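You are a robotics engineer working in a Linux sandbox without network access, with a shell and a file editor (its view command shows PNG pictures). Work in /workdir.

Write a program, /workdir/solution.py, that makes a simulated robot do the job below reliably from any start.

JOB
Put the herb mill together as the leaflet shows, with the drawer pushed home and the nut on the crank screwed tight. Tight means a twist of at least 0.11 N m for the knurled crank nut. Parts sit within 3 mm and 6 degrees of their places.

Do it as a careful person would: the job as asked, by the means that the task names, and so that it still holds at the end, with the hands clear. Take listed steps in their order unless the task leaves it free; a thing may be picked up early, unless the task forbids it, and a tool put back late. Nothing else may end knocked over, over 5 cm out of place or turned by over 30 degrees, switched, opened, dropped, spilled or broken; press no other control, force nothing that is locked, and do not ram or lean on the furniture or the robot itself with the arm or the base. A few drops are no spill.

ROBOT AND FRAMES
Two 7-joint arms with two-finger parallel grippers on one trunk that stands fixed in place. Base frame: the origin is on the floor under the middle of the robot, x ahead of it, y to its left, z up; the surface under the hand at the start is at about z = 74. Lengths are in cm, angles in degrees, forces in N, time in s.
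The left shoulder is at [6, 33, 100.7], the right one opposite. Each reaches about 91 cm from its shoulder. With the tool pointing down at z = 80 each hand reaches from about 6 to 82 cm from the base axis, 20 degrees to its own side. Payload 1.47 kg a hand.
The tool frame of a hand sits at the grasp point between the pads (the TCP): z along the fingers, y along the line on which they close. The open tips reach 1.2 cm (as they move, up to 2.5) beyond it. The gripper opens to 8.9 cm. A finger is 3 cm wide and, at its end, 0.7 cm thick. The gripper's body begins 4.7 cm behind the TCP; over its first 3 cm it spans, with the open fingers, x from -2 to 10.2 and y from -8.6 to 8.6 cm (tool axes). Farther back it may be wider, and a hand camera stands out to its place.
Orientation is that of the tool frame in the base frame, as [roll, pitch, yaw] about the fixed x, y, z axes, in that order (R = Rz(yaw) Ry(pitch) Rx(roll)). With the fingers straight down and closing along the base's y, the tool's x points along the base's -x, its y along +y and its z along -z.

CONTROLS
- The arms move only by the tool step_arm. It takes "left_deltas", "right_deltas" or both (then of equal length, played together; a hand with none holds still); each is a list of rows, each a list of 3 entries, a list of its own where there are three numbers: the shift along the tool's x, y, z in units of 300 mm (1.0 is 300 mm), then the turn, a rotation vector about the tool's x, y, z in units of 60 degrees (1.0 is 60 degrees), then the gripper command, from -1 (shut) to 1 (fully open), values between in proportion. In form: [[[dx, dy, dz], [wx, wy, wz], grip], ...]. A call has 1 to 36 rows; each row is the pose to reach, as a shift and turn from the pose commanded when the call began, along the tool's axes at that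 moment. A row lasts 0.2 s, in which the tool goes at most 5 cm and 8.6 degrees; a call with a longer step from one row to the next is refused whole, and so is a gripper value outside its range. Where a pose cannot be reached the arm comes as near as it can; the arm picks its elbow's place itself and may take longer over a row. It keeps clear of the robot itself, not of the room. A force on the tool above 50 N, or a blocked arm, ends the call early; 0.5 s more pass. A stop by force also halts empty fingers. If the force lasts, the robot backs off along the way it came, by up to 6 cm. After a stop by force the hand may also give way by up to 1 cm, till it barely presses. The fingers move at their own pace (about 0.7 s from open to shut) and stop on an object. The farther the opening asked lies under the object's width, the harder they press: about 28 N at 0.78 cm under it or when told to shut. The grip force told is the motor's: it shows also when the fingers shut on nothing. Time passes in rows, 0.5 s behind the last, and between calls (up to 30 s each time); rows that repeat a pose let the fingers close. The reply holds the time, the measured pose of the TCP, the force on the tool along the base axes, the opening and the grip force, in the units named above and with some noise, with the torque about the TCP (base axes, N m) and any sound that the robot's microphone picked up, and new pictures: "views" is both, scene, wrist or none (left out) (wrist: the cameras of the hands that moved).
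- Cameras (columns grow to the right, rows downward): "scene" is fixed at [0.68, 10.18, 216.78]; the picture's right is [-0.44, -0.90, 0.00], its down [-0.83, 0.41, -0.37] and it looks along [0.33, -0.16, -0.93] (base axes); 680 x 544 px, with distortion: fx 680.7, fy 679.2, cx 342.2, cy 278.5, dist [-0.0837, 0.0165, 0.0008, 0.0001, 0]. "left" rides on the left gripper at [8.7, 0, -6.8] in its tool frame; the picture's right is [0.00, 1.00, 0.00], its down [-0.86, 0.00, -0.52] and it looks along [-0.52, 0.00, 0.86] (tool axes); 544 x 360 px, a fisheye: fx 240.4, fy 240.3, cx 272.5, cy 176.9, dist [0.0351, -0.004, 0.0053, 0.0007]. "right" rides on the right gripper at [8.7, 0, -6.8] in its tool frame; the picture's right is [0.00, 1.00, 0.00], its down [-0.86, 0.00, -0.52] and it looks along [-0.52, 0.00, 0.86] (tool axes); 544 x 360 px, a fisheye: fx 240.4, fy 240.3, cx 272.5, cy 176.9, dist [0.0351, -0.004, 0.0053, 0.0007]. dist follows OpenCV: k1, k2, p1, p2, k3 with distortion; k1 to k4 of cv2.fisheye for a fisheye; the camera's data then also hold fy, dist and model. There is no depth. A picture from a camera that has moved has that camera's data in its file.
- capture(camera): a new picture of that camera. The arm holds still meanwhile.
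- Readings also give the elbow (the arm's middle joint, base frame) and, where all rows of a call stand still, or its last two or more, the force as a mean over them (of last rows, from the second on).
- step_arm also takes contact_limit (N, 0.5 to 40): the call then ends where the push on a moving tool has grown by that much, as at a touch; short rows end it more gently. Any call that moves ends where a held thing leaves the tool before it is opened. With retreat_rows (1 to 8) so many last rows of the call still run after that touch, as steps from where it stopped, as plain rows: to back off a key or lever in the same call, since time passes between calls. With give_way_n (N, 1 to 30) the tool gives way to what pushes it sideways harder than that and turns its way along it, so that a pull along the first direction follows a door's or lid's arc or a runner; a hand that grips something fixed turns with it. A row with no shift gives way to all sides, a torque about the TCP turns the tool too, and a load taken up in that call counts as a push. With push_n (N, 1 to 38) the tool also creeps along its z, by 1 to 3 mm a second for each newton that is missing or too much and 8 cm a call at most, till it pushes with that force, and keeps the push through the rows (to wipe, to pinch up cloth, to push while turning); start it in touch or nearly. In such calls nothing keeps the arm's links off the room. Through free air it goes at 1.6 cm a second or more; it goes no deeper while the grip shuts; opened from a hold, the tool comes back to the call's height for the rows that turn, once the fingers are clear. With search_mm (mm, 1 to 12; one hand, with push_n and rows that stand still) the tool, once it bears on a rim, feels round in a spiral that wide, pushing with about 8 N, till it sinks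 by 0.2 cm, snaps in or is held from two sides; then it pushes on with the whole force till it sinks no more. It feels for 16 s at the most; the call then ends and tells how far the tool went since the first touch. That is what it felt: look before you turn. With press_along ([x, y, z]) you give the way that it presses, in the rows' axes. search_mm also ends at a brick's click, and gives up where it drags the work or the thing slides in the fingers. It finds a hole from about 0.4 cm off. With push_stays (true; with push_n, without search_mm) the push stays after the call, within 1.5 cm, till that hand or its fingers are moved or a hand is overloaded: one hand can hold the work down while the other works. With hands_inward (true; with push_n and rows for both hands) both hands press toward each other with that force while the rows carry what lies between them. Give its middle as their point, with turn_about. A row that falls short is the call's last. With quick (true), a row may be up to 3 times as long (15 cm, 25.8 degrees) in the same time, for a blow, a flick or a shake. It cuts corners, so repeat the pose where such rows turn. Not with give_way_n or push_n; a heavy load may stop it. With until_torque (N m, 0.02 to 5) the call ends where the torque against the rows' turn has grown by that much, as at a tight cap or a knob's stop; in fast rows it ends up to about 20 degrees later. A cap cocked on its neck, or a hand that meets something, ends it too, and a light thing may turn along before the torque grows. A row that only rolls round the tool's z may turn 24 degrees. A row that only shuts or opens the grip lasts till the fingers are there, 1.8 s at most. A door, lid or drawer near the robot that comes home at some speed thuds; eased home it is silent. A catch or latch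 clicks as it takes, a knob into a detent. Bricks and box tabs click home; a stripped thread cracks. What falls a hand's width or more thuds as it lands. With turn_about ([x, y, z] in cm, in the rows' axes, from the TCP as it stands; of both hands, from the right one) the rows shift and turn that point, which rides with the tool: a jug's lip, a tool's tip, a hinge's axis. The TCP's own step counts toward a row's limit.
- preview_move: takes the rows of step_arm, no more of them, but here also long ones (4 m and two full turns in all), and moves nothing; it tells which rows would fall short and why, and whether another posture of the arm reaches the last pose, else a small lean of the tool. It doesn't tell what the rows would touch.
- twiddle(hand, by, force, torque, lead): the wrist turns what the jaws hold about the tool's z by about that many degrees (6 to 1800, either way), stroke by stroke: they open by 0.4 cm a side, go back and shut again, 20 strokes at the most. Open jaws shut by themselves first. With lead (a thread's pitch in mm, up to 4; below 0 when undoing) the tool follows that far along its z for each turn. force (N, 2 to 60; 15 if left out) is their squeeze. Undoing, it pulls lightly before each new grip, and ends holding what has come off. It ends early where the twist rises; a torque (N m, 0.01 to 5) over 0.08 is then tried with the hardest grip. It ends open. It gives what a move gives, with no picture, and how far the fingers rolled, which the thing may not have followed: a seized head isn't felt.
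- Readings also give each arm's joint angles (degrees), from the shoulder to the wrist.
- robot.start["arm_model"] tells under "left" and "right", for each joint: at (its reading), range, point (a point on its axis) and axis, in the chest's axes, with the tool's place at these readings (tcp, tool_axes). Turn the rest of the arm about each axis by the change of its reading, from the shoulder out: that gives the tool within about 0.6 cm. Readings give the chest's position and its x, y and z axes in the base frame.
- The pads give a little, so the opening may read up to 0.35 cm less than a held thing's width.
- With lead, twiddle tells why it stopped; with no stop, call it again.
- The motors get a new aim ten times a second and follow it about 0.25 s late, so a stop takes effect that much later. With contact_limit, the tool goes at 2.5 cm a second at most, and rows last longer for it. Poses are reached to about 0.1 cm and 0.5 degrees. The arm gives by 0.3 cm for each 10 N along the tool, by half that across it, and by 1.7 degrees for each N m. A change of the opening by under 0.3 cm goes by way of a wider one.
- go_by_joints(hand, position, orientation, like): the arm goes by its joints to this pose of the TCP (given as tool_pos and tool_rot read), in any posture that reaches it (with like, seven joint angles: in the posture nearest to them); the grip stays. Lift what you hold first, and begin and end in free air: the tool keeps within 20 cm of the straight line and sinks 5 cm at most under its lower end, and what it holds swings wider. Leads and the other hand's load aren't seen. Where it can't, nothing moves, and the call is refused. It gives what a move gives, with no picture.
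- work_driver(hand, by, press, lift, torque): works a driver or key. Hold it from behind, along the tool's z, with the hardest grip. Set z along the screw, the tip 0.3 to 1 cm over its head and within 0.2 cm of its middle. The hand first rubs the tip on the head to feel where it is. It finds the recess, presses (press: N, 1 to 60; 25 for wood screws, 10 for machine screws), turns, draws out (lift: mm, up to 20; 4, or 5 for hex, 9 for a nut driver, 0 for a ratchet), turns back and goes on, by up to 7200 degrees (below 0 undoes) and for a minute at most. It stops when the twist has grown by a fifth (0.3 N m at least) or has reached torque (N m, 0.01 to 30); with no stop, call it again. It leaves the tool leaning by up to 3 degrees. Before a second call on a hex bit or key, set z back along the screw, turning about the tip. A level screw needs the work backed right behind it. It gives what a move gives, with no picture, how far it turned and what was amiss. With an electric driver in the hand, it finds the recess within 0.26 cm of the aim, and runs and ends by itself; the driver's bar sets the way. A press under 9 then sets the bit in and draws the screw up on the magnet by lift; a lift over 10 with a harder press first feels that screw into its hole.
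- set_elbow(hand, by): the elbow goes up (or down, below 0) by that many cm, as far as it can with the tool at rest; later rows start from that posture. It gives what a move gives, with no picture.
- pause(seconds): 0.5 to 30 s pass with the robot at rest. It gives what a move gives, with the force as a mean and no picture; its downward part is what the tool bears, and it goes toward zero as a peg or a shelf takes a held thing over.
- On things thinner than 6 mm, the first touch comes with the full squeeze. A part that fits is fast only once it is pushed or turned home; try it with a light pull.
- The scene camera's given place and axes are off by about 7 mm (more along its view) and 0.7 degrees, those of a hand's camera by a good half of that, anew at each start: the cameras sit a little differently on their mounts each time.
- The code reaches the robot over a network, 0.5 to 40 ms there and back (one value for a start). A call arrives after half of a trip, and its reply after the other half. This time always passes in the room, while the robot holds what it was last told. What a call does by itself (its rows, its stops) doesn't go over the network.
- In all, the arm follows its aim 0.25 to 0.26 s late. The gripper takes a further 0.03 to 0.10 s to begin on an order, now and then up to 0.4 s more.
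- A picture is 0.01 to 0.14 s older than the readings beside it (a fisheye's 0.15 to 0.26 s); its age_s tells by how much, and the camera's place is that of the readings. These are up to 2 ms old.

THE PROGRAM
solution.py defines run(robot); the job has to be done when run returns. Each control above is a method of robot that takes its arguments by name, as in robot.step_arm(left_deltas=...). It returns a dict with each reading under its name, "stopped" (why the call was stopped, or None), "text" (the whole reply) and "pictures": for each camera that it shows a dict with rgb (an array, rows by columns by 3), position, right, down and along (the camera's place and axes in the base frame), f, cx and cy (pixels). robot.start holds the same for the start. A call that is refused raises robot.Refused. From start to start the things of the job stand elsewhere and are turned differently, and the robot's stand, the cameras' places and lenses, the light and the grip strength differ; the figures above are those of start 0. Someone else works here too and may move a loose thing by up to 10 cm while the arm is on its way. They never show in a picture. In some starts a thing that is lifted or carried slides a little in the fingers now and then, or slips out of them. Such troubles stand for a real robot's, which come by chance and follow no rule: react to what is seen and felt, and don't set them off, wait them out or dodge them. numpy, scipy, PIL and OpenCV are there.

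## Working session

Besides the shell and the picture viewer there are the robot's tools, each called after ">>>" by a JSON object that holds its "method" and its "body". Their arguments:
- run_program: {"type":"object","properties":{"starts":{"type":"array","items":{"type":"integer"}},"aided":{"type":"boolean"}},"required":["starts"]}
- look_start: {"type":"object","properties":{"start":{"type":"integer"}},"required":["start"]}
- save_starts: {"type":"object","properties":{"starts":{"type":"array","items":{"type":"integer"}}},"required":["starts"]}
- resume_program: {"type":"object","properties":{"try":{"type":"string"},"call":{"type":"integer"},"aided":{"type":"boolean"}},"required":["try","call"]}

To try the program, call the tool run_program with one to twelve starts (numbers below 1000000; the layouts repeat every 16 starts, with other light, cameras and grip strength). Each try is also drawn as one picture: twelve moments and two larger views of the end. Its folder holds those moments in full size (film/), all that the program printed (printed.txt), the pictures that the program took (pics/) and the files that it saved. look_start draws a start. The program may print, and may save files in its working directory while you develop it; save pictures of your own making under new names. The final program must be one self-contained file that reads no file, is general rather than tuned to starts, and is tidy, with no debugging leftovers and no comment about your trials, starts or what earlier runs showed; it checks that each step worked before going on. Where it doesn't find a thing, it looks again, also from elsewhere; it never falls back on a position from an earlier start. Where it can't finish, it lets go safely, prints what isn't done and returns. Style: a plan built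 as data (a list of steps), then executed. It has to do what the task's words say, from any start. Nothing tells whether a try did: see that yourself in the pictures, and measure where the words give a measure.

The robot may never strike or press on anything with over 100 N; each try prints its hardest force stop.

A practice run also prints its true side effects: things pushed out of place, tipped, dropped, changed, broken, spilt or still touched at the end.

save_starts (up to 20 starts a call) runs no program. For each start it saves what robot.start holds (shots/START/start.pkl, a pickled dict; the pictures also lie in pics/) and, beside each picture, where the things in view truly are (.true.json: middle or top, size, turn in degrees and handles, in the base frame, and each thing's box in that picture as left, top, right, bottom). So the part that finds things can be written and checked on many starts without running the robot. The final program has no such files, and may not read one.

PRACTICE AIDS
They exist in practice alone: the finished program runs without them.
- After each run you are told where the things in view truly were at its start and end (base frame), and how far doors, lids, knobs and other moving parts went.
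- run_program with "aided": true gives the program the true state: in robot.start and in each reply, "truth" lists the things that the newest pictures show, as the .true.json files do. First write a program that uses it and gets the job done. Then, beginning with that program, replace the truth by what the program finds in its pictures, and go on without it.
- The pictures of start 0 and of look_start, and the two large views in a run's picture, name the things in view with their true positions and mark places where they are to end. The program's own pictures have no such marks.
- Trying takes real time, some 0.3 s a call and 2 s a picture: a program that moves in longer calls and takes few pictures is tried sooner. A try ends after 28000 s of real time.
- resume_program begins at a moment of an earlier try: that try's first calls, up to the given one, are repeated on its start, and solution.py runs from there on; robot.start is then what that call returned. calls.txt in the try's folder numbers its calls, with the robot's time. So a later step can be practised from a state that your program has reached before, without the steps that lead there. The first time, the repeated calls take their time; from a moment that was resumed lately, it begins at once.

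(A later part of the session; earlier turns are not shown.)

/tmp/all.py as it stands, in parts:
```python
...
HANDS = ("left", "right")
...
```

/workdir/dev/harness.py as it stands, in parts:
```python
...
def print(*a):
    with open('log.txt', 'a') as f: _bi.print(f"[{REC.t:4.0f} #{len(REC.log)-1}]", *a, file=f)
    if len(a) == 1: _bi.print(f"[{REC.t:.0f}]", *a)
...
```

```bash
cd /workdir && sed -n 330,620p src/7_job.py
```

```text
        arms.nudge(hand, HOVER * UP)
        self.scene.poses[BODY] = site
        if stopped:
            raise Setback(f"drawing the body ended early: {stopped}")
        self.study_body(site)

    def slide_drawer_in(self):
        scene, arms, way = self.scene, self.arms, np.array(PARTS[DRAWER].way)
        self.make_room()
        self.fetch(DRAWER, lambda: seats_of(DRAWER, scene.pose(BODY)))
        if in_the_way(scene, self.runway(), [SPINDLE]):
            raise Setback("something lies in front of the mouth")
        seat, hand = self.present() @ shift(z=0.06), self.held.hand
        self.insert(seat @ shift(y=-8.4), 0.9, way)
        deep = seat @ shift(y=-DRAWER_RELEASE) @ self.held.tool
        for _ in range(3):
            left = (origin(deep) - origin(arms.pose(hand))) @ seat[:3, 1]
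            if left > 0.5:
                arms.nudge(hand, left * seat[:3, 1], step=0.3, give_way_n=1.5, contact_limit=10)
                self.check_hold()
        left = (origin(deep) - origin(arms.pose(hand))) @ seat[:3, 1]
        if left > 1:
            arms.nudge(hand, (left - 7) * seat[:3, 1], step=0.5, give_way_n=1.5)
            raise Setback("the drawer jams")
        scene.seat(DRAWER, seat @ shift(y=-DRAWER_RELEASE - left, z=-0.06))
        self.release()

    def push_drawer_home(self):
        """Shut fingers push on the knob till the drawer stops."""
        scene, arms = self.scene, self.arms
        body = scene.pose(BODY)
        home = seats_of(DRAWER, body)[0]
        options = [(hand, pointing(yaw_of(body) + yaw)) for hand in HANDS for yaw in (-90, 90)]
        heights, cloud = scene.heights(0.75, scene.mill()), hand_cloud(0.0)
        for hand, down in sorted(options, key=lambda option: norm(origin(arms.aim[option[0]]) - origin(home))):
            start, end = (shift(*place(pose, (0, y, 3.7))) @ down for pose, y in ((scene.pose(DRAWER), -8.3), (home, -7.55)))
            if all(reachable(hand, pose) and lift_needed(heights, pose, cloud) < 0 for pose in (start, end)):
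                break
        else:
            raise Setback("no hand gets behind the knob")
        self.bring(hand, shift(z=HOVER) @ start, 0.0)
        if arms.move(hand, start, step=0.5, contact_limit=4):
            arms.nudge(hand, HOVER * UP)
            raise Setback("the fingers did not get behind the knob")
        for limit in (8, 12):
            arms.move(hand, shift(*0.8 * body[:3, 1]) @ end, step=0.3, contact_limit=limit)
            left = (origin(end) - origin(arms.pose(hand))) @ body[:3, 1]
            if left < 0.2:
                break
        arms.nudge(hand, -1.5 * body[:3, 1])
        arms.nudge(hand, (HOVER + 2) * UP)
        scene.seat(DRAWER, home @ shift(y=-max(left, 0)))
        view = self.look(hand, place(home, (0, -7, 3)), 20, scene.mill())
        pose, support = scene.measure(DRAWER, [view], scene.pose(DRAWER), (0.1, 0.5, 0.05, 0.3, 0.3, 0.3), pivot=home)
        if support < 0.35 or origin(inverse(home) @ pose)[1] < -0.25:
            raise Setback("the drawer is not home")

    def mount(self, name):
        """Puts a part on the mill from above."""
        scene, part = self.scene, PARTS[name]
        way = np.array(part.way)
        self.fetch(name, lambda: self.crank_seats() if name == CRANK else seats_of(name, scene.pose(BODY)))
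        seat, hand = self.present(), self.held.hand
        if name == COVER:
            self.insert(self.over_spindle(seat) @ shift(z=2), part.lead_in - 2, way)
            self.insert(seat, 1.0, way)
        else:
            seat = self.over_spindle(seat) if name == CRANK else seat
            self.insert(seat, part.lead_in, way, part.twists)
        placed = self.arms.pose(hand) @ inverse(self.held.tool)
        seat = standing(*origin(placed)[:2], yaw_of(placed), seat[2, 3])
        scene.seat(name, seat)
        self.release(max(TABLE + 23 - self.arms.aim[hand][2, 3], HOVER))
        self.check_seat(name, self.shoot(hand), seat @ turn(y=8) if name == CRANK else seat)

    def crank_seats(self):
        """The crank goes on the square in any turn that leaves room for the finger that will block it."""
        body = self.scene.pose(BODY)
        seats = seats_of(CRANK, standing(*origin(body)[:2], yaw_of(self.scene.pose(SPINDLE))))
        return [seat for seat in seats if abs(wrap(yaw_of(seat) - BLOCKER_BEARINGS[0])) > 40]

    def stroke_start(self, point):
        return bearing("right", point) + 58

    def start_nut(self):
        """Sets the nut on the thread, turns it on and pulls lightly to feel that it has caught."""
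        scene, arms = self.scene, self.arms
        self.fetch(NUT, lambda: seats_of(NUT, scene.pose(BODY)))
        grasp = self.held
        grasp.goal = grasp.goal @ turn(z=self.stroke_start(origin(grasp.goal)) - yaw_of(grasp.goal @ grasp.tool))
        entry = self.over_spindle(self.present()) @ shift(z=THREAD_START)
        self.insert(entry, 0.9, np.array([0, 0, -1]), tolerance=0.2)
        for _ in range(2):
            arms.move("right", arms.aim["right"] @ turn(z=STROKE / 2), push_n=3)
        down = arms.aim["right"]
        caught = arms.nudge("right", 0.45 * UP, step=0.1, contact_limit=2)
        self.check_hold()
        if not caught:
            arms.nudge("right", 2 * UP)
            raise Setback("the nut has not caught the thread")
        arms.move("right", down)
        scene.seat(NUT, standing(*origin(down @ inverse(grasp.tool))[:2], z=entry[2, 3] - PITCH * STROKE / 360))
        self.release()

    def find_crank(self):
        """Looks down on the mill and measures where the crank points and where the nut is."""
        scene = self.scene
        view = self.look("right", origin(scene.pose(CRANK)), 19, scene.mill())
        hub = origin(scene.pose(CRANK))
        starts = [shift(*hub) @ turn(z=yaw) @ turn(y=tilt_of(scene.pose(CRANK))) for yaw in range(0, 360, 10)]
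        rough = max(starts, key=lambda pose: scene.measure(CRANK, [view], pose, (0, 0, 0, 0, 3, 5), (6, 3), pose)[1])
        pose, support = scene.measure(CRANK, [view], rough, (0.2, 0.2, 0.05, 1, 5, 5), (6, 4, 3, 2), rough)
        if support < 0.4:
            raise Setback("the crank is not to be seen on the mill")
        scene.seat(CRANK, pose)
        pose, support = scene.measure(NUT, [view], scene.pose(NUT), (0.2, 0.2, 0.05, 0, 0, 0))
        if support < 0.4:
            raise Setback("the nut is not to be seen on the spindle")
        scene.seat(NUT, pose)

    def reach_for_nut(self):
        nut, grip = origin(self.scene.pose(NUT)), PARTS[NUT].grips[0]
        tool = shift(*nut + (grip.heights[0] + tip(grip.width)) * UP) @ pointing(self.stroke_start(nut))
        self.travel({"right": shift(z=HOVER) @ tool}, grip.opening)
        if self.arms.move("right", tool, step=0.5, contact_limit=4):
            self.arms.nudge("right", HOVER * UP)
            raise Setback("the fingers met something on their way to the nut")
        self.arms.home_in("right", tool)
        return tool

    def stroke(self, tool, angle, sink, **options):
        """Takes the nut afresh at the start of the wrist's range and turns it clockwise."""
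        arms, grip = self.arms, PARTS[NUT].grips[0]
        if angle_between(arms.aim["right"][:3, 0], tool[:3, 0]) > 2:
            arms.set_grip("right", grip.width + 0.9)
            arms.move("right", tool, swing=22)
        arms.set_grip("right", 0)
        if abs(arms.width("right") - grip.width) > 0.35:
            raise Setback("the fingers missed the nut")
        return arms.move("right", shift(z=-sink) @ tool @ turn(z=angle), **options)

    def leave_nut(self):
        self.arms.set_grip("right", PARTS[NUT].grips[0].opening)
        self.arms.nudge("right", (HOVER + 2) * UP)

    def tighten_nut(self):
        """The left hand holds a finger in the way of the crank's knob while the right one screws."""
        scene, arms = self.scene, self.arms
        self.find_crank()
        axis, crank = origin(scene.pose(BODY)), yaw_of(scene.pose(CRANK))
        side = next(angle for angle in BLOCKER_BEARINGS if abs(wrap(crank - angle)) > 29)
        blocker = shift(*axis + 5.5 * towards(side) + 19.6 * UP) @ pointing(side, leaning(70, side + 180)) @ shift(z=-tip(0))
        outside = shift(*12 * towards(side) + 2 * UP) @ blocker
        self.park("right")
        self.travel({"left": outside}, 0.0)
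        try:
            if arms.move("left", blocker, step=1, contact_limit=4):
                raise Setback("the left hand met something on its way to the crank")
            tool = self.reach_for_nut()
            try:
                self.run_nut_down(tool)
            finally:
                self.leave_nut()
        finally:
            arms.nudge("left", 0.5 * towards(side - 90))
            arms.move("left", outside, step=1.5)

    def run_nut_down(self, tool):
        scene, arms = self.scene, self.arms
        seat_level = TABLE + PARTS[NUT].seat[2]
        for _ in range(22):
            sink = np.clip(scene.pose(NUT)[2, 3] - seat_level, 0, PITCH * STROKE / 360)
            stopped = self.stroke(tool, STROKE, sink, swing=22, until_torque=0.1)
            if stopped:
                break
            tool = shift(z=-sink) @ tool
            scene.seat(NUT, shift(z=-sink) @ scene.pose(NUT))
        for _ in range(3):
            stopped = arms.twiddle("right", by=720, force=15, torque=TIGHT, lead=10 * PITCH)
            if "torque asked" in str(stopped):
                return
        raise Setback("the nut does not get tight")

    def turn_crank(self):
        """Turns the crank, by the nut and in the tightening sense, to where the leaflet shows it."""
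        scene = self.scene
        for _ in range(5):
            self.find_crank()
            angle = wrap(yaw_of(scene.pose(CRANK)) - yaw_of(scene.pose(BODY)) - CRANK_END - 170) + 170
            if abs(angle) < 1.5:
                return
            tool = self.reach_for_nut()
            try:
                self.stroke(tool, min(angle, STROKE), 0, swing=8)
            finally:
                self.leave_nut()
        raise Setback("the crank does not point the right way")

    def inspect(self):
        """A last look at the finished mill."""
        scene = self.scene
        views = [self.look(hand, place(scene.pose(BODY), (0, 0, 14)), 24, scene.mill(), lean=lean)
                 for hand, lean in (("right", 5), ("left", 5))]
        for name in (HOPPER, COVER, CRANK, NUT):
            seat = seats_of(name, scene.pose(BODY))[0]
            pose, support = scene.measure(name, views, seat, (0.3, 0.3, 0.3, 3, 3, 5), pivot=seat)
            if support < 0.35 or norm(origin(pose) - origin(seat)) > 0.45:
                raise Setback(f"the {name} is not in its place")

    def clear_hands(self):
        for hand in HANDS:
            self.park(hand)

    # setbacks

    def recover(self):
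        """Puts down what a hand still holds and looks at the whole table again."""
        if self.held:
            grasp, scene = self.held, self.scene
            scene.poses[grasp.name] = self.arms.pose(grasp.hand) @ inverse(grasp.tool)
            spots = self.spots(grasp.name, scene.pose(BODY), self.runway())[grasp.hand]
            scene.forget(grasp.name)
            heights = scene.heights(0.75)
            for _, goal in sorted(spots, key=lambda spot: spot[0] + abs(twist(grasp.hand, spot[1] @ grasp.tool)) / 25):
                if can_deliver(grasp.hand, grasp.grip, grasp.tool, approach_of(grasp.name, goal, False), heights):
                    grasp.goal = goal
                    self.put_down()
                    break
            else:
                self.let_go()
        self.survey()

    def let_go(self):
        """Lowers whatever is still held until it rests on something, and opens the hand."""
        if self.held:
            hand = self.held.hand
            self.arms.nudge(hand, -30 * UP, step=0.5, contact_limit=3)
            self.release()


# ----------------------------------------------------------------------------------------- plan

@dataclass(frozen=True)
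class Step:
    task: str
    skill: object
    arguments: tuple = ()


PLAN = [
    Step("find the body and the parts", Job.survey),
    Step("slide the drawer into the body", Job.slide_drawer_in),
    Step("push the drawer home", Job.push_drawer_home),
    Step("seat the ring burr in the notches", Job.mount, (RING,)),
    Step("set the spindle through the ring", Job.mount, (SPINDLE,)),
    Step("put the hopper on", Job.mount, (HOPPER,)),
    Step("put the cover on", Job.mount, (COVER,)),
    Step("put the crank on the square", Job.mount, (CRANK,)),
    Step("start the nut on its thread", Job.start_nut),
    Step("screw the nut tight", Job.tighten_nut),
    Step("turn the crank to the side", Job.turn_crank),
    Step("check the finished mill", Job.inspect),
    Step("take the hands away", Job.clear_hands),
]
ATTEMPTS = 6


def attempt(job, step):
    """Does one step, looking again and repeating it after a setback. Returns whether it worked."""
    for count in range(ATTEMPTS):
        try:
            if count and step.skill is not Job.survey:
                job.recover()
            step.skill(job, *step.arguments)
            return True
        except (Setback, job.robot.Refused) as setback:
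            print(f"{step.task}: {setback}")
    return False


def run(robot):
    job = Job(robot)
    for index, step in enumerate(PLAN):
        if not attempt(job, step):
            print("Not done: " + "; ".join(left.task for left in PLAN[index:-1]))
            with suppress(Setback, robot.Refused):
                job.let_go()
                job.clear_hands()
            return
    print("The herb mill is put together.")
```

```bash
cd /workdir && cat dev/fake.py dev/ik.py dev/harness.py dev/elb.py dev/lg.py dev/off.py
```

```text
"""kinematic stand-in: vision replaced by truth"""
from off import *
import off, copy, traceback
from scipy.spatial.transform import Rotation as Rot
SC={}
for k in (0,1): SC.update(pickle.load(open(f'/tmp/scenes{k}.pkl','rb')))
SC={int(d.split('start')[1])%16:v for d,v in SC.items()}
cal=pickle.load(open('/tmp/cal.pkl','rb'))
LENS=dict(f=240.4,fy=240.3,cx=272.5,cy=176.9,dist=[0.0351,-0.004,0.0053,0.0007])
class Refused(Exception): pass
class Fake:
    Refused=Refused
    def __init__(s,lay,seed=0,verbose=False):
        s.D,s.T=SC[lay]; s.rng=np.random.default_rng(seed+100*lay); s.verbose=verbose
        s.P={n:p.copy() for n,p in s.D['poses'].items()}; s.P[BODY]=true_pose(BODY,s.T)
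        if is_flat(s.P[RING]): s.P[RING]=true_pose(RING,s.T)
        st=pickle.load(open(f'/workdir/shots/{lay}/start.pkl','rb'))
        s.tool={h:pose_of(st,h) for h in HANDS}; s.aim=dict(s.tool); s.w={h:8.9 for h in HANDS}; s.hold={}; s.t=0; s.calls=0; s.pics=0; s.notes=[]; s.turned=0; s.on=set(); s.minsep=99
        if seed: s.displace()
        s.start=s.reply(None)
    def displace(s):
        n=s.rng.choice([DRAWER,RING,HOPPER,COVER,CRANK,NUT,BODY])
        S=Scene(); S.__dict__.update(s.D); S.poses=s.P
        for _ in range(200):
            p=shift(*s.rng.uniform(3,10)*towards(s.rng.uniform(0,360)))@s.P[n]@turn(z=s.rng.uniform(-25,25)); pts=place(p,SHAPES[n].points); g=S.ground[cells_of(pts)]
            if g.max()==g.min()<75 and (S.heights(0.5,[n])[cells_of(pts)]<75).all() if setattr(S,'complete',True) is None else 0:
                if S.table[cells_of(pts)].all() and (n!=BODY or g.max()==74): s.P[n]=standing(*origin(p)[:2],yaw_of(p),g.max()); s.note(f'displaced {n}',False); return
    def note(s,m,bad=True):
        if m not in s.notes[-3:]: s.notes.append(m)
        if s.verbose: print(f'[{s.t:.0f}]',m)
    def reply(s,stopped,text=''):
        r=dict(time=s.t,stopped=stopped,text=text)
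        for h in HANDS:
            r[h+'_tool_pos']=origin(s.tool[h]).tolist(); r[h+'_tool_rot']=Rot.from_matrix(s.tool[h][:3,:3]).as_euler('xyz',degrees=True).tolist(); r[h+'_grip_width']=s.w[h]; r[h+'_joint angles']=[0]*6+[SIDE[h]*twist(h,s.tool[h])]
            r[h+'_ft_force']=[0,0,0]; r[h+'_ft_torque']=[0,0,0]
        return r
    def capture(s,camera): s.pics+=1; s.t+=.5; return dict(pictures={camera:dict(rgb=np.zeros((360,544,3),np.uint8),**LENS)})
    def things(s,skip):
        return [(n,SHAPES[n],p) for n,p in s.P.items() if n not in skip]+[('stand',STAND,s.D['stand'])]
    def collide(s,h,careful):
        held=s.hold.get(h); cl=place(s.tool[h],hand_cloud(round(s.w[h],1)))
        tag=sys._getframe(); names=[]
        while tag: names.append(tag.f_code.co_name); tag=tag.f_back
        ctx='/'.join(n for n in names[::-1] if hasattr(Job,n))
        for what,pts in [('hand',cl)]+([(held[0],place(s.P[held[0]],SHAPES[held[0]].skin(.4)))] if held else []):
            if (s.D['ground'][cells_of(pts)]-pts[:,2]).max()>(0.02 if what=='hand' else .45): s.note(f'HIT {h} {what} ground in {ctx}')
            for n,sh,p in s.things([held[0]] if held else []):
                if what!='hand' and (careful or (n=='stand' and what==SPINDLE) or not names.count('travel')): continue
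                if norm(pts-origin(p)).min()<15 and sh.holds(place(inverse(p),pts),-.08).any():
                    if n==BODY and 'draw_body' in ctx and 'travel' not in ctx or n==DRAWER and 'push_drawer' in ctx and 'travel' not in ctx: continue
                    s.note(f'HIT {h} {what} {n} in {ctx}')
        o=place(s.tool[OTHER[h]],hand_cloud(round(s.w[OTHER[h]],1)))[::9]
        if norm(origin(s.tool['left'])-origin(s.tool['right']))<45:
            from scipy.spatial import cKDTree
            d=cKDTree(o).query(cl[::5])[0].min(); s.minsep=min(s.minsep,d)
            if d<1: s.note(f'HANDS {d:.0f} in {ctx}')
        return ctx
    def step_arm(s,left_deltas=None,right_deltas=None,**o):
        s.calls+=1; R={h:r for h,r in (('left',left_deltas),('right',right_deltas)) if r}; base=dict(s.aim); stopped=None; text=''
        for h,r in R.items():
            assert 1<=len(r)<=36; prev=np.eye(4)
            for a,b,g in r:
                p=shift(*np.array(a)*30)@turn(*np.array(b)*60); d=inverse(prev)@p; rv=turn_of(d); prev=p
                if norm(origin(d))>5 or norm(rv)>(24 if norm(rv[:2])<.01 else 8.6): raise Refused(f'step too long {origin(d)} {rv}')
        for i in range(len(next(iter(R.values())))):
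            dt=.2
            for h,r in R.items():
                a,b,g=r[i]; p=base[h]@shift(*np.array(a)*30)@turn(*np.array(b)*60); d=origin(p)-origin(s.tool[h])
                if 'contact_limit' in o: dt=max(dt,norm(d)/2.5)
                if norm(wrist_of(h,p))>63.8: text='out of reach'; s.note(f'FAR {h} {norm(wrist_of(h,p)):.0f} '+s.collide(h,1))
                if abs(twist(h,p))>170 and s.calls>2: s.note(f'TWIST {h} '+s.collide(h,1))
                held=s.hold.get(h)
                if held:
                    n,rel=held; q=p@rel
                    if 'contact_limit' in o:
                        onmill=norm((origin(q)-origin(s.P[BODY]))[:2])<1 and n!=DRAWER
                        floor=TABLE+(PARTS[n].seat[2]+(.82 if n==NUT else 0)) if onmill else 75 if n==SPINDLE else s.D['ground'][cells_of(origin(q))]
                        if q[2,3]<floor and d[2]<-.01: p=shift(z=floor-q[2,3])@p; stopped='force'
                        if n==NUT and onmill and d[2]>0 and s.turned>100: p=s.tool[h]; stopped='force'
                    if n==NUT and norm((origin(q)-origin(s.P[BODY]))[:2])<1:
                        by=turn_of(inverse(s.tool[h])@p)[2]; s.turned+=by
                        if s.turned>2300 and 'until_torque' in o: stopped='torque'
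                        if s.turned>2600 and 'until_torque' not in o: s.P[CRANK]=shift(*origin(s.P[CRANK]))@turn(z=yaw_of(s.P[CRANK])-by)
                    s.P[n]=p@rel
                s.tool[h]=s.aim[h]=p; want=(g+1)/2*8.9
                if held and want>s.w[h]: del s.hold[h]; s.w[h]=want
                elif not held:
                    if want<s.w[h]-.01 and len(r)==1:
                        for n in PARTS:
                            for gr in PARTS[n].grips:
                                loc=place(inverse(s.P[n]),place(p,(0,0,tip(gr.width))))
                                if norm(loc[:2]-gr.spot)<.5 and min(abs(loc[2]-np.array(gr.heights)))<.35 and want<gr.width<s.w[h] and h not in s.hold: s.hold[h]=(n,inverse(p)@s.P[n]); s.w[h]=gr.width; s.t+=.7
                    if h not in s.hold: s.w[h]=want
                ctx=s.collide(h,'contact_limit' in o)
                if ctx.endswith('draw_body') and abs(d[2])<.01 and not o and norm(d)<.61 and len(r)>2:
                    s.pushed=getattr(s,'pushed',0)+norm(d)
                    if s.pushed>1.3: s.P[BODY]=shift(*d)@s.P[BODY]
                if ctx.endswith('draw_body') and 'contact_limit' in o: s.pushed=0
                if ctx.endswith('push_drawer_home') and 'contact_limit' in o and abs(d[2])<.01:
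                    y=place(inverse(s.P[BODY]),origin(p))[1]+7.55
                    if y>-2.29: s.tool[h]=s.aim[h]=shift(*(-2.29-y)*s.P[BODY][:3,1])@p; y=-2.29; stopped='force'
                    s.P[DRAWER]=s.P[BODY]@shift(0,max(y,place(inverse(s.P[BODY]),origin(s.P[DRAWER]))[1]),2.2)
            s.t+=dt
            if stopped: break
        s.t+=.5
        return s.reply(stopped,text)
    def twiddle(s,hand,**o): s.t+=10; s.turned=3000; s.hold.pop(hand,None); s.w[hand]=3.6; return s.reply('the twist at the wrist rose to the torque asked for')
F=None
def measure(self,name,views,pose,slack,reaches=(5,3,2,2),pivot=None,held=()):
    p=F.P[name]; vis=any(v.shows(place(p,SHAPES[name].points)).mean()>.25 for v in views)
    if not vis: F.note(f'UNSEEN {name} {max(v.shows(place(p,SHAPES[name].points)).mean() for v in views):.2f} in {sys._getframe(1).f_code.co_name} {[x[0] for x in F.hold.values()]}')
    if name in (HOPPER,COVER,NUT) and tilt_of(p)<.1 and tilt_of(pose)<.1: p=standing(*origin(p)[:2],yaw_of(pose),p[2,3])
    if name==CRANK and abs(wrap(yaw_of(p)-yaw_of(pose)))>12: return pose,.1
    return (p.copy(),.8) if norm(origin(p)-origin(pose))<1.6 else (pose,.1)
def map_table(self,views):
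    for k in ('ground','table','bare','boards'): setattr(self,k,F.D[k])
    F.t+=2.5
def find_parts(self,views,least):
    F.t+=12
    for n in PARTS:
        if n not in self.seated: self.poses[n]=F.P[n].copy()
    if SPINDLE not in self.seated: self.square_with_board()
    return []
Scene.measure=measure; Scene.map_table=map_table; Scene.find_parts=find_parts; Scene.search_body=lambda s,v:F.P[BODY].copy(); Scene.best_turn=lambda s,n,v,p,c:p
off.fit=lambda views,shape,pose,*a,**k:(F.P[BODY].copy(),.8)
off.label_evidence=lambda v,b:float(b[:3,0]@F.P[BODY][:3,0])
def go(lay,seed=0,verbose=False):
    global F
    F=Fake(lay,seed,verbose); off.print=lambda m:F.note('> '+m); t=time.time(); log=[]
    for k in ('pick','draw_body','put_down'):
        if not hasattr(Job,'_'+k):
            setattr(Job,'_'+k,getattr(Job,k))
    def pick(s,name,goals,fitting):
        r=s._pick(name,goals,fitting)
        if r: log.append(f"{name[:3]}{'' if fitting else '~'}{s.held.hand[0].upper()}"+(f"{tilt_of(turn(x=180)@s.held.tool):.0f}" if tilt_of(turn(x=180)@s.held.tool)>1 else ''))
        return r
    def draw(s,site,hand,a,b): log.append(f'push{hand[0].upper()}{norm(origin(site)-origin(s.scene.pose(BODY))):.0f}'); return s._draw_body(site,hand,a,b)
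    Job.pick=pick; Job.draw_body=draw
    try: run(F)
    except Exception: F.note(traceback.format_exc())
    B=F.P[BODY]; e=max(norm(origin(F.P[n])-place(B,PARTS[n].seat)) for n in PARTS)
    print(f'L{lay} s{seed} t={F.t:.0f} calls={F.calls} pics={F.pics} cpu={time.time()-t:.0f} err={e:.2f} crank={wrap(yaw_of(F.P[CRANK])-yaw_of(B)):.0f} site=({B[0,3]:.0f},{B[1,3]:.0f}) sep={F.minsep:.0f}',' '.join(log))
    for m in F.notes[:14]:
        if 'put together' not in m: print('      ',m)
    sys.stdout.flush()
if __name__=='__main__':
    for seed in eval(sys.argv[2]) if len(sys.argv)>2 else [0]:
        for lay in eval(sys.argv[1]): go(lay,seed,len(sys.argv)>3)
from off import *
st=pickle.load(open('/workdir/shots/0/start.pkl','rb')); AM=st['arm_model']
class Arm:
    def __init__(s,h):
        m=AM[h]; s.h=h; J=m['joints'] if 'joints' in m else None
        s.at=np.array(m['at']); s.p=np.array(m['point'],float); s.a=np.array(m['axis'],float); s.a/=norm(s.a)[:,None]
        s.T0=np.eye(4); s.T0[:3,3]=m['tcp']; A=np.array(m['tool_axes']).T; u,_,v=np.linalg.svd(A); s.T0[:3,:3]=u@v; s.C=shift(0,0,100.7)
    def fk(s,q):
        T=s.C.copy(); P=[];A=[]
        for p,a,d in zip(s.p,s.a,q-s.at):
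            P.append(place(T,p)); A.append(T[:3,:3]@a); T=T@shift(*p)@turn(*a*d)@shift(*-p)
        return T@s.T0,np.array(P),np.array(A)
    def ik(s,q,G,W=np.ones(7),k=0):
        q=np.array(q,float)
        for it in range(6):
            T,P,A=s.fk(q); e=np.r_[(origin(G)-origin(T))/100,np.radians(turn_of(G@inverse(T)))]
            if norm(e)<2e-4: break
            J=np.vstack([np.cross(A,(origin(T)-P)/100).T,A.T])*W
            q+=np.degrees(W*(J.T@np.linalg.solve(J@J.T+1e-5*np.eye(6),e)))
        return q
ARM={h:Arm(h) for h in HANDS}
if __name__=='__main__':
    L=pickle.load(open('/workdir/runs/015_start0/rec.pkl','rb')); last=L[0][2]
    for i,(n,k,r) in enumerate(L[:180]):
        if n=='step_arm':
            for h in HANDS:
                if h+'_deltas' in k and len(k[h+'_deltas'])>8 and 'contact_limit' not in k:
                    q=np.array(last[h+'_joint angles']); B=ARM[h].fk(q)[0]
                    for a,b,g in k[h+'_deltas']: q=ARM[h].ik(q,B@shift(*np.array(a)*30)@turn(*np.array(b)*60))
                    print(i,h,np.round(last[h+'_joint angles']),np.round(r[h+'_joint angles']),np.round(q-r[h+'_joint angles']),np.round(ARM[h].fk(q)[1][3]-r[h+'_elbow']))
        if 'left_elbow' in r: last=r


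# ======== DEV HARNESS
import pickle as _pk, time as _tm, builtins as _bi, traceback as _tb, sys as _sys
np.set_printoptions(precision=2, suppress=True, linewidth=200)
def _ctx():
    f = _sys._getframe(); n = []
    while f:
        if hasattr(Job, f.f_code.co_name) and f.f_code.co_name not in ('__init__', 'travel', 'bring'): n.append(f.f_code.co_name)
        f = f.f_back
    return '/'.join(n[::-1][-3:])
class Rec:
    def __init__(s, r):
        s.r = r; s.Refused = r.Refused; s.start = r.start; s.log = [('start', {}, r.start)]; s.truth = {}; s.t = 0; s.t0 = _tm.time(); s.note(r.start); s.meas = []
    def note(s, rep):
        for x in rep.get('truth') or []: s.truth[x['name']] = x
        s.t = rep.get('time', s.t)
    def __getattr__(s, n):
        def f(**k):
            rep = getattr(s.r, n)(**k); s.note(rep); rep['tag'] = _ctx(); s.log.append((n, k, rep))
            if n != 'capture':
                extra = [l.split('; the commanded')[0][:150] for l in rep['text'].split('\n') if not l.startswith(('left_', 'right_', 'chest', 'time', 'pictures')) and 'so far' not in l and 'joints allow' not in l and l.strip()]
                o = {a: b for a, b in k.items() if 'deltas' not in a and a not in ('position', 'orientation', 'like')}
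                hs = [h for h in HANDS if h + '_deltas' in k or k.get('hand') == h]
                if o or extra or any(norm(rep[h + '_ft_force']) > 4 for h in HANDS):
                    print('     ', n[:4], rep['tag'], o, *[f"{h[0]} {np.array(rep[h + '_tool_pos'])} F{rep[h + '_ft_force']} w{rep[h + '_grip_width']}" for h in hs], extra)
            return rep
        return f
    def save(s):
        _pk.dump(s.log, open('rec.pkl', 'wb')); _pk.dump(s.meas, open('meas.pkl', 'wb'))
REC = None
def print(*a):
    with open('log.txt', 'a') as f: _bi.print(f"[{REC.t:4.0f} #{len(REC.log)-1}]", *a, file=f)
    if len(a) == 1: _bi.print(f"[{REC.t:.0f}]", *a)
TRUE = {BODY: 'herb mill body', DRAWER: 'powder drawer', RING: 'ring burr', SPINDLE: 'burr spindle', HOPPER: 'brass hopper', COVER: 'hopper cover', CRANK: 'mill crank', NUT: 'knurled crank nut'}
PERIOD = {BODY: 360, DRAWER: 360, RING: 180, SPINDLE: 90, HOPPER: 1e-3, COVER: 1e-3, CRANK: 360, NUT: 1e-3}
def true_pose(name):
    t = REC.truth.get(TRUE[name])
    if t is None: return None
    return standing(*t['centre'][:2], t['yaw'], t['foot_top_z'][0]) @ shift(x=-3.7 * (name == CRANK))
def _err(name, pose):
    T = true_pose(name)
    if T is None or pose is None: return ''
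    return f"err {np.r_[origin(pose) - origin(T), wrap(yaw_of(pose) - yaw_of(T), PERIOD[name])]} truetilt {REC.truth[TRUE[name]]['tilt']}"
def _spy(cls, name, after=None, before=None):
    f = getattr(cls, name)
    def g(*a, **k):
        if before: before(*a, **k)
        r = f(*a, **k)
        if after: after(r, *a, **k)
        return r
    setattr(cls, name, g)
def _measure(r, s, name, views, pose, slack, *a, **k):
    who = _sys._getframe(2).f_code.co_name
    if who in ('find_part', '<lambda>'): return
    REC.meas.append((len(REC.log) - 1, who, name, pose, slack, r, dict(s.poses), dict(s.seated), dict(views[0].mounts), s.stand))
    print('   measure', who, name, f'{r[1]:.2f}', origin(r[0]), f'yaw {yaw_of(r[0]):.1f} tilt {tilt_of(r[0]):.1f} moved', origin(r[0]) - origin(pose), _err(name, r[0]))
_spy(Scene, 'measure', _measure)
_spy(Scene, 'find_part', lambda r, s, name, *a: print('   found', name, f'{r[0]:.2f}', '' if r[1] is None else f'{origin(r[1])} tilt {tilt_of(r[1]):.0f}', _err(name, r[1])))
_spy(Job, 'study_body', lambda r, s, *a: print('   body', origin(s.scene.pose(BODY)), round(yaw_of(s.scene.pose(BODY)), 1), _err(BODY, s.scene.pose(BODY))))
_spy(Job, 'pick', lambda r, s, name, goals, fitting: print('  PICK', name, fitting, r and f'{s.held.hand} lean {tilt_of(turn(x=180) @ s.held.tool):.0f} twist {twist(s.held.hand, s.arms.aim[s.held.hand]):.0f} w {s.arms.width(s.held.hand)} goal {origin(s.held.goal)} {s.arms.reading[s.held.hand + "_joint angles"]}', _err(name, s.arms.pose(s.held.hand) @ inverse(s.held.tool)) if r else ''))
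_spy(Job, 'insert', lambda r, s, seat, *a, **k: print('  INSERTED', s.held.name, origin(inverse(seat) @ s.arms.pose(s.held.hand) @ inverse(s.held.tool))))
_spy(Job, 'draw_body', None, lambda s, site, hand, *a: print('  DRAW', hand, origin(s.scene.pose(BODY)), '->', origin(site)))
for _n in ('survey', 'recover', 'slide_drawer_in', 'push_drawer_home', 'mount', 'start_nut', 'tighten_nut', 'turn_crank', 'inspect', 'set_aside'):
    _spy(Job, _n, None, lambda s, *a, _n=_n: print(' STEP', _n, a[0] if a else '', f'real {_tm.time() - REC.t0:.0f}'))
PLAN = [Step(p.task, getattr(Job, p.skill.__name__), p.arguments) for p in PLAN]
_run = run
def run(robot):
    global REC
    REC = Rec(robot)
    try: _run(REC)
    except Exception: print(_tb.format_exc()); raise
    finally: print('end', ''); REC.save()
from off import *
def swivel(r,h):
    T=pose_of(r,h); w=wrist_of(h,T); e=np.array(r[h+'_elbow'])-SHOULDER[h]; n=np.cross(UP,w); n/=norm(n); return e@n
for d in sorted(glob.glob(f'/workdir/runs/{sys.argv[1]}*')):
    L=pickle.load(open(d+'/rec.pkl','rb')); print(d[-8:], 'max left elbow y',max(r['left_elbow'][1] for n,k,r in L[1:] if 'left_elbow' in r))
    prev={h:None for h in HANDS}
    for i,(n,k,r) in enumerate(L):
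        if 'left_elbow' not in r: continue
        for h in HANDS:
            s=swivel(r,h)
            if prev[h] is not None and abs(s-prev[h])>float(sys.argv[2]) and i<int(sys.argv[3]): print('  ',i,h[0],n[:4],r.get('tag'),np.round(r[h+'_tool_pos']),f'side {prev[h]:.0f}->{s:.0f}',np.round(r[h+'_joint angles']),np.round(r[h+'_elbow']))
            prev[h]=s
import sys,re
# usage: lg.py run [from_t to_t] [level]
f=sys.argv[1]; a=float(sys.argv[2]) if len(sys.argv)>2 else 0; b=float(sys.argv[3]) if len(sys.argv)>3 else 1e9; lvl=int(sys.argv[4]) if len(sys.argv)>4 else 1
for l in open(f'/workdir/runs/{f}/log.txt'):
    m=re.match(r'\[\s*(\d+) #',l)
    if m and not a<=float(m[1])<=b: continue
    l=re.sub(r'"(left|right) joints allow[^"]*"(, )?','',l.rstrip())
    if re.search(r'step .*\[\]$',l) and (lvl<2) and not re.search(r'F\[[^\]]*(\d\d\.|[4-9]\.)',l): continue
    if lvl<1 and ('  step ' in l or 'found' in l or 'measure <' in l or 'measure update' in l): continue
    l=l.replace('the force on the tool changed by as much as was asked','FORCE').replace('stopped in row','row').replace("'contact_limit'",'cl').replace(' hand)',')').replace('truetilt','tt').replace('measure ','')
    print(re.sub(r' +',' ',l)[:220])
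import pickle,glob,sys,time,json,os
sys.path.insert(0,'/workdir/dev')
_src=''.join(open(f).read() for f in sorted(glob.glob('/workdir/src/[1-9]*.py')))
exec(compile(_src,'/tmp/all.py','exec')); open('/tmp/all.py','w').write(_src)
from mont import mont
np.set_printoptions(precision=2, suppress=True, linewidth=200)
TRUE = {BODY: 'herb mill body', DRAWER: 'powder drawer', RING: 'ring burr', SPINDLE: 'burr spindle', HOPPER: 'brass hopper', COVER: 'hopper cover', CRANK: 'mill crank', NUT: 'knurled crank nut'}
PERIOD={BODY:360,DRAWER:360,RING:180,SPINDLE:90,HOPPER:1e-3,COVER:1e-3,CRANK:360,NUT:1e-3}
def true_pose(name,truth):
    t = truth.get(TRUE.get(name,name))
    if t is None: return None
    return standing(*t['centre'][:2], t['yaw'], t['foot_top_z'][0]) @ shift(x=-3.7 * (name == CRANK))
def pose_of(r,hand):
    a,b,c=r[hand+'_tool_rot']; return shift(*r[hand+'_tool_pos'])@turn(z=c)@turn(y=b)@turn(x=a)
def load(d,only=None):
    L=pickle.load(open(d+'/rec.pkl','rb')); mounts={h:MOUNT.copy() for h in HANDS}; V=[]; truth={}
    for i,(n,k,r) in enumerate(L):
        for x in r.get('truth') or []: truth[x['name']]=x
        if 'left_tool_pos' in r: last=r
        if n=='capture' and (only is None or only(i,r)):
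            h=k['camera']; v=View(r['pictures'][h],h,pose_of(last,h),last[h+'_grip_width'],mounts); v.tag=r.get('tag',''); v.truth=dict(truth); v.call=i; V.append(v)
    return V,mounts
def err(name,pose,truth):
    T=true_pose(name,truth); return np.r_[origin(pose)-origin(T),wrap(yaw_of(pose)-yaw_of(T),PERIOD[name]),tilt_of(pose)-truth[TRUE[name]]['tilt']]
def overlay(v,items,size=400,covers=(),full=False,gamma=.7):
    U=[];C=[]
    for shape,pose in items:
        p,g,gap,cl=v.match(shape,pose,2,covers); U.append(v.project(p)); C.append(cl*np.exp(-.5*(gap/.8)**2))
    u=np.vstack(U); c=np.concatenate(C); rgb=v.lens['rgb']
    if full or not len(u): im=cv2.resize(rgb,None,fx=size/544,fy=size/544,interpolation=cv2.INTER_CUBIC); q=(u+.5)*size/544-.5
    else:
        lo,hi=u.min(0),u.max(0); ctr=np.round((lo+hi)/2); r=int((hi-lo).max()/2+8); k=size/(2*r+1)
        im=cv2.resize(cv2.getRectSubPix(rgb,(2*r+1,2*r+1),tuple(map(float,ctr))),(size,size),interpolation=cv2.INTER_CUBIC); q=(u-ctr+r+.5)*k-.5
    im=(255*(im/255.)**gamma).astype(np.uint8)
    for a,w in zip(q,c): cv2.circle(im,(int(round(a[0]*8)),int(round(a[1]*8))),9,(int(255*(1-w)),int(255*w),0),-1,cv2.LINE_AA,3)
    return im
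COL=sorted(glob.glob('/workdir/runs/01[34]_start*'))
```

```bash
cd /workdir/dev && ls /tmp/*.pkl; python3 - <<'E'
from ik import *
for h in HANDS:
    print(h, AM[h].keys()); 
    for k,v in AM[h].items(): print('  ',k,v)
E
python3 elb.py 015_start0 8 2000 | cut -c1-190 | head -60
```

```text
/tmp/cal.pkl
/tmp/scenes0.pkl
/tmp/scenes1.pkl
left dict_keys(['at', 'range', 'point', 'axis', 'slides', 'tcp', 'tool_axes'])
   at [27.91, -1.56, 4.7, 107.24, 0.13, 74.32, -147.39]
   range [[-175.0, 175.0], [-116.0, 118.0], [-175.0, 175.0], [-3.0, 181.0], [-175.0, 175.0], [-95.0, 178.0], [-175.0, 175.0]]
   point [[6.0, 33.0, 0.0], [6.0, 33.0, 0.0], [5.3, 33.37, 29.29], [9.72, 30.54, 29.43], [39.26, 11.64, 27.63], [39.26, 11.64, 27.63], [45.66, 7.55, 17.93]]
   axis [[0.0, 0.0, -1.0], [0.4682, 0.8836, 0.0], [0.024, -0.0127, -0.9996], [0.539, 0.8423, 0.0022], [-0.8113, 0.5184, 0.2703], [0.5385, 0.8426, 0.0001], [0.0, -0.0001, 1.0]]
   slides [False, False, False, False, False, False, False]
   tcp [45.66, 7.55, 2.95]
   tool_axes [[-1.0, -0.0004, 0.0], [-0.0004, 1.0, 0.0001], [0.0, 0.0001, -1.0]]
right dict_keys(['at', 'range', 'point', 'axis', 'slides', 'tcp', 'tool_axes'])
   at [74.61, -50.46, -38.11, 121.29, -28.97, 100.74, -137.92]
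   range [[-175.0, 175.0], [-116.0, 118.0], [-175.0, 175.0], [-3.0, 181.0], [-175.0, 175.0], [-95.0, 178.0], [-175.0, 175.0]]
   point [[6.0, -33.0, 0.0], [6.0, -33.0, 0.0], [0.0, -54.79, 18.65], [3.83, -53.11, 21.84], [30.35, -34.18, 34.93], [30.35, -34.18, 34.93], [35.99, -29.07, 25.24]]
   axis [[0.0, 0.0, 1.0], [-0.9642, 0.2653, 0.0], [-0.2046, -0.7436, 0.6366], [-0.6544, 0.5876, 0.476], [0.7283, 0.659, 0.1879], [-0.671, 0.7415, 0.0003], [0.001, 0.0014, -1.0]]
   slides [False, False, False, False, False, False, False]
   tcp [36.01, -29.05, 10.26]
   tool_axes [[-1.0, -0.001, -0.001], [-0.001, 1.0, 0.0014], [0.001, 0.0014, -1.0]]
5_start0 max left elbow y 54.76
   2 r step survey/park [ 33. -42. 104.] side -20->-9 [ 11. -42. -21. 138. -14.  83.  -3.] [-10. -38. 126.]
   6 r step survey/tour [ 64. -42.  98.] side -10->3 [ 32.   7. -42. 121.  22.  24. -26.] [ 14. -32. 129.]
   12 r step survey/tour [ 44. -15. 101.] side 3->-7 [ 60. -32. -26. 146. -45.  45.  62.] [  2. -44. 128.]
   15 r step study_body/look/park [ 33. -42. 104.] side -7->-23 [ 48. -60. -40. 136. -34.  95.  21.] [ -7. -53. 119.]
   16 r go_b study_body/look/park [ 33. -42. 104.] side -23->-0 [-17. -38.  -1. 138.  -1.  80. -18.] [ -8. -29. 127.]
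   23 l step study_body/look/park [ 33.  42. 104.] side 8->-8 [-42. -41.  17. 138.  11.  82. -31.] [ -4.  21. 126.]
   30 r step find_mouth/look/park [ 33. -42. 104.] side 1->-11 [ 15. -43. -24. 138. -16.  83.  -0.] [ -9. -40. 125.]
   34 r step slide_drawer_in/make_room/draw_body [65. -4. 89.] side -11->0 [ 34.  30.  -5.  95. -24.  41.  66.] [ 22. -22. 123.]
   40 r step study_body/look/park [ 33. -42. 104.] side 0->-14 [ 25. -47. -30. 137. -21.  86.   5.] [ -9. -43. 124.]
   43 l step draw_body/study_body/look [46.  2. 92.] side -15->-6 [-41. -13.  80. 136.  29.  23. -21.] [  5.  25. 129.]
   47 l step study_body/look/park [ 33.  42. 104.] side -5->19 [-142.   53.  143.  136.  -29.   91.   14.] [ -9.  49. 122.]
   48 l go_b study_body/look/park [ 33.  42. 104.] side 19->1 [-17. -38.  -1. 138.  -1.  80. -18.] [ -7.  29. 127.]
   49 r step draw_body/study_body/look [45.  1. 92.] side -14->2 [ 74.   6. -33. 122.   4.  43. -85.] [ 11. -27. 129.]
   55 r step glance/look/park [ 33. -42. 104.] side 2->-22 [ 47. -59. -40. 136. -34.  95.  20.] [ -7. -52. 119.]
   56 r go_b glance/look/park [ 33. -42. 104.] side -22->-0 [-18. -39.  -1. 138.  -1.  80. -18.] [ -8. -29. 127.]
   89 r step glance/look/park [ 33. -42. 104.] side 3->-11 [ 16. -44. -24. 138. -16.  83.  -0.] [-10. -39. 125.]
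   164 l step recover/survey/park [ 33.  42. 104.] side -1->11 [ 15. -43. -24. 138. -16.  83.  -1.] [ -9.  39. 125.]
   168 l step recover/survey/tour [64. 42. 98.] side 11->-3 [ 38.   8. -48. 121.  24.  25. -27.] [ 14.  32. 129.]
   168 r step recover/survey/tour [ 64. -42.  98.] side -12->3 [ 38.   7. -48. 121.  23.  25. -27.] [ 14. -32. 129.]
   174 l step recover/survey/tour [ 44.  15. 101.] side -4->9 [ 68. -33. -33. 144. -50.  49.  65.] [  4.  46. 128.]
   174 r step recover/survey/tour [ 44. -15. 101.] side 4->-9 [ 69. -34. -33. 145. -51.  49.  66.] [  4. -46. 127.]
   177 l step recover/survey/park [ 34.  38. 104.] side 9->24 [ 55. -62. -40. 138. -36.  93.  28.] [ -5.  55. 118.]
   181 l go_b recover/survey/park [ 33.  42. 104.] side 24->0 [-17. -39.  -1. 138.  -1.  80. -18.] [ -8.  29. 127.]
   182 r step recover/survey/park [ 33. -42. 104.] side -9->-24 [ 53. -64. -42. 135. -38.  98.  25.] [ -6. -55. 117.]
   183 r go_b recover/survey/park [ 33. -42. 104.] side -24->-1 [-17. -39.  -1. 138.  -1.  80. -18.] [ -7. -29. 127.]
   196 l step recover/survey/park [ 33.  42. 104.] side -3->11 [ 16. -44. -24. 138. -17.  83.  -0.] [-10.  40. 125.]
   197 r step recover/survey/park [ 33. -42. 104.] side 3->-12 [ 15. -44. -23. 138. -16.  83.  -0.] [-10. -40. 125.]
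   198 l step recover/survey/tour [ 38.  28. 104.] side 11->1 [ 18. -58.  -5. 160. -15.  48.  21.] [-14.  40. 121.]
   198 r step recover/survey/tour [ 38. -28. 104.] side -12->-2 [ 18. -57.  -5. 159. -15.  48.  22.] [-14. -40. 121.]
   213 l step recover/survey/park [ 33.  42. 104.] side 1->18 [ 35. -51. -35. 137. -27.  89.  11.] [ -9.  47. 122.]
   214 l go_b recover/survey/park [ 33.  42. 104.] side 18->0 [-17. -39.  -1. 138.  -1.  80. -18.] [ -8.  29. 127.]
   215 r step recover/survey/park [ 33. -42. 104.] side -1->-18 [ 34. -51. -35. 137. -26.  89.  11.] [ -9. -47. 122.]
   216 r go_b recover/survey/park [ 33. -42. 104.] side -18->-0 [-17. -39.  -1. 138.  -0.  80. -18.] [ -8. -29. 127.]
   229 l step recover/survey/park [ 33.  42. 104.] side -3->11 [ 15. -44. -24. 138. -16.  83.  -0.] [-10.  39. 125.]
   230 r step recover/survey/park [ 33. -42. 104.] side 3->-11 [ 15. -44. -24. 138. -16.  83.  -1.] [ -9. -40. 125.]
   231 l step recover/survey/tour [ 38.  28. 104.] side 11->2 [ 18. -57.  -5. 159. -16.  48.  22.] [-14.  40. 121.]
   231 r step recover/survey/tour [ 38. -28. 104.] side -11->-1 [ 18. -57.  -5. 159. -15.  48.  21.] [-14. -40. 121.]
   246 l step clear_hands/park [ 33.  42. 104.] side 1->18 [ 35. -52. -35. 137. -27.  89.  12.] [ -9.  47. 122.]
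   247 l go_b clear_hands/park [ 33.  42. 104.] side 18->0 [-18. -39.  -1. 138.  -0.  80. -18.] [ -7.  29. 127.]
   248 r step clear_hands/park [ 33. -42. 104.] side -1->-18 [ 34. -51. -35. 137. -26.  89.  11.] [ -9. -47. 122.]
   249 r go_b clear_hands/park [ 33. -42. 104.] side -18->-0 [-17. -39.  -1. 138.  -0.  80. -18.] [ -7. -29. 127.]
```

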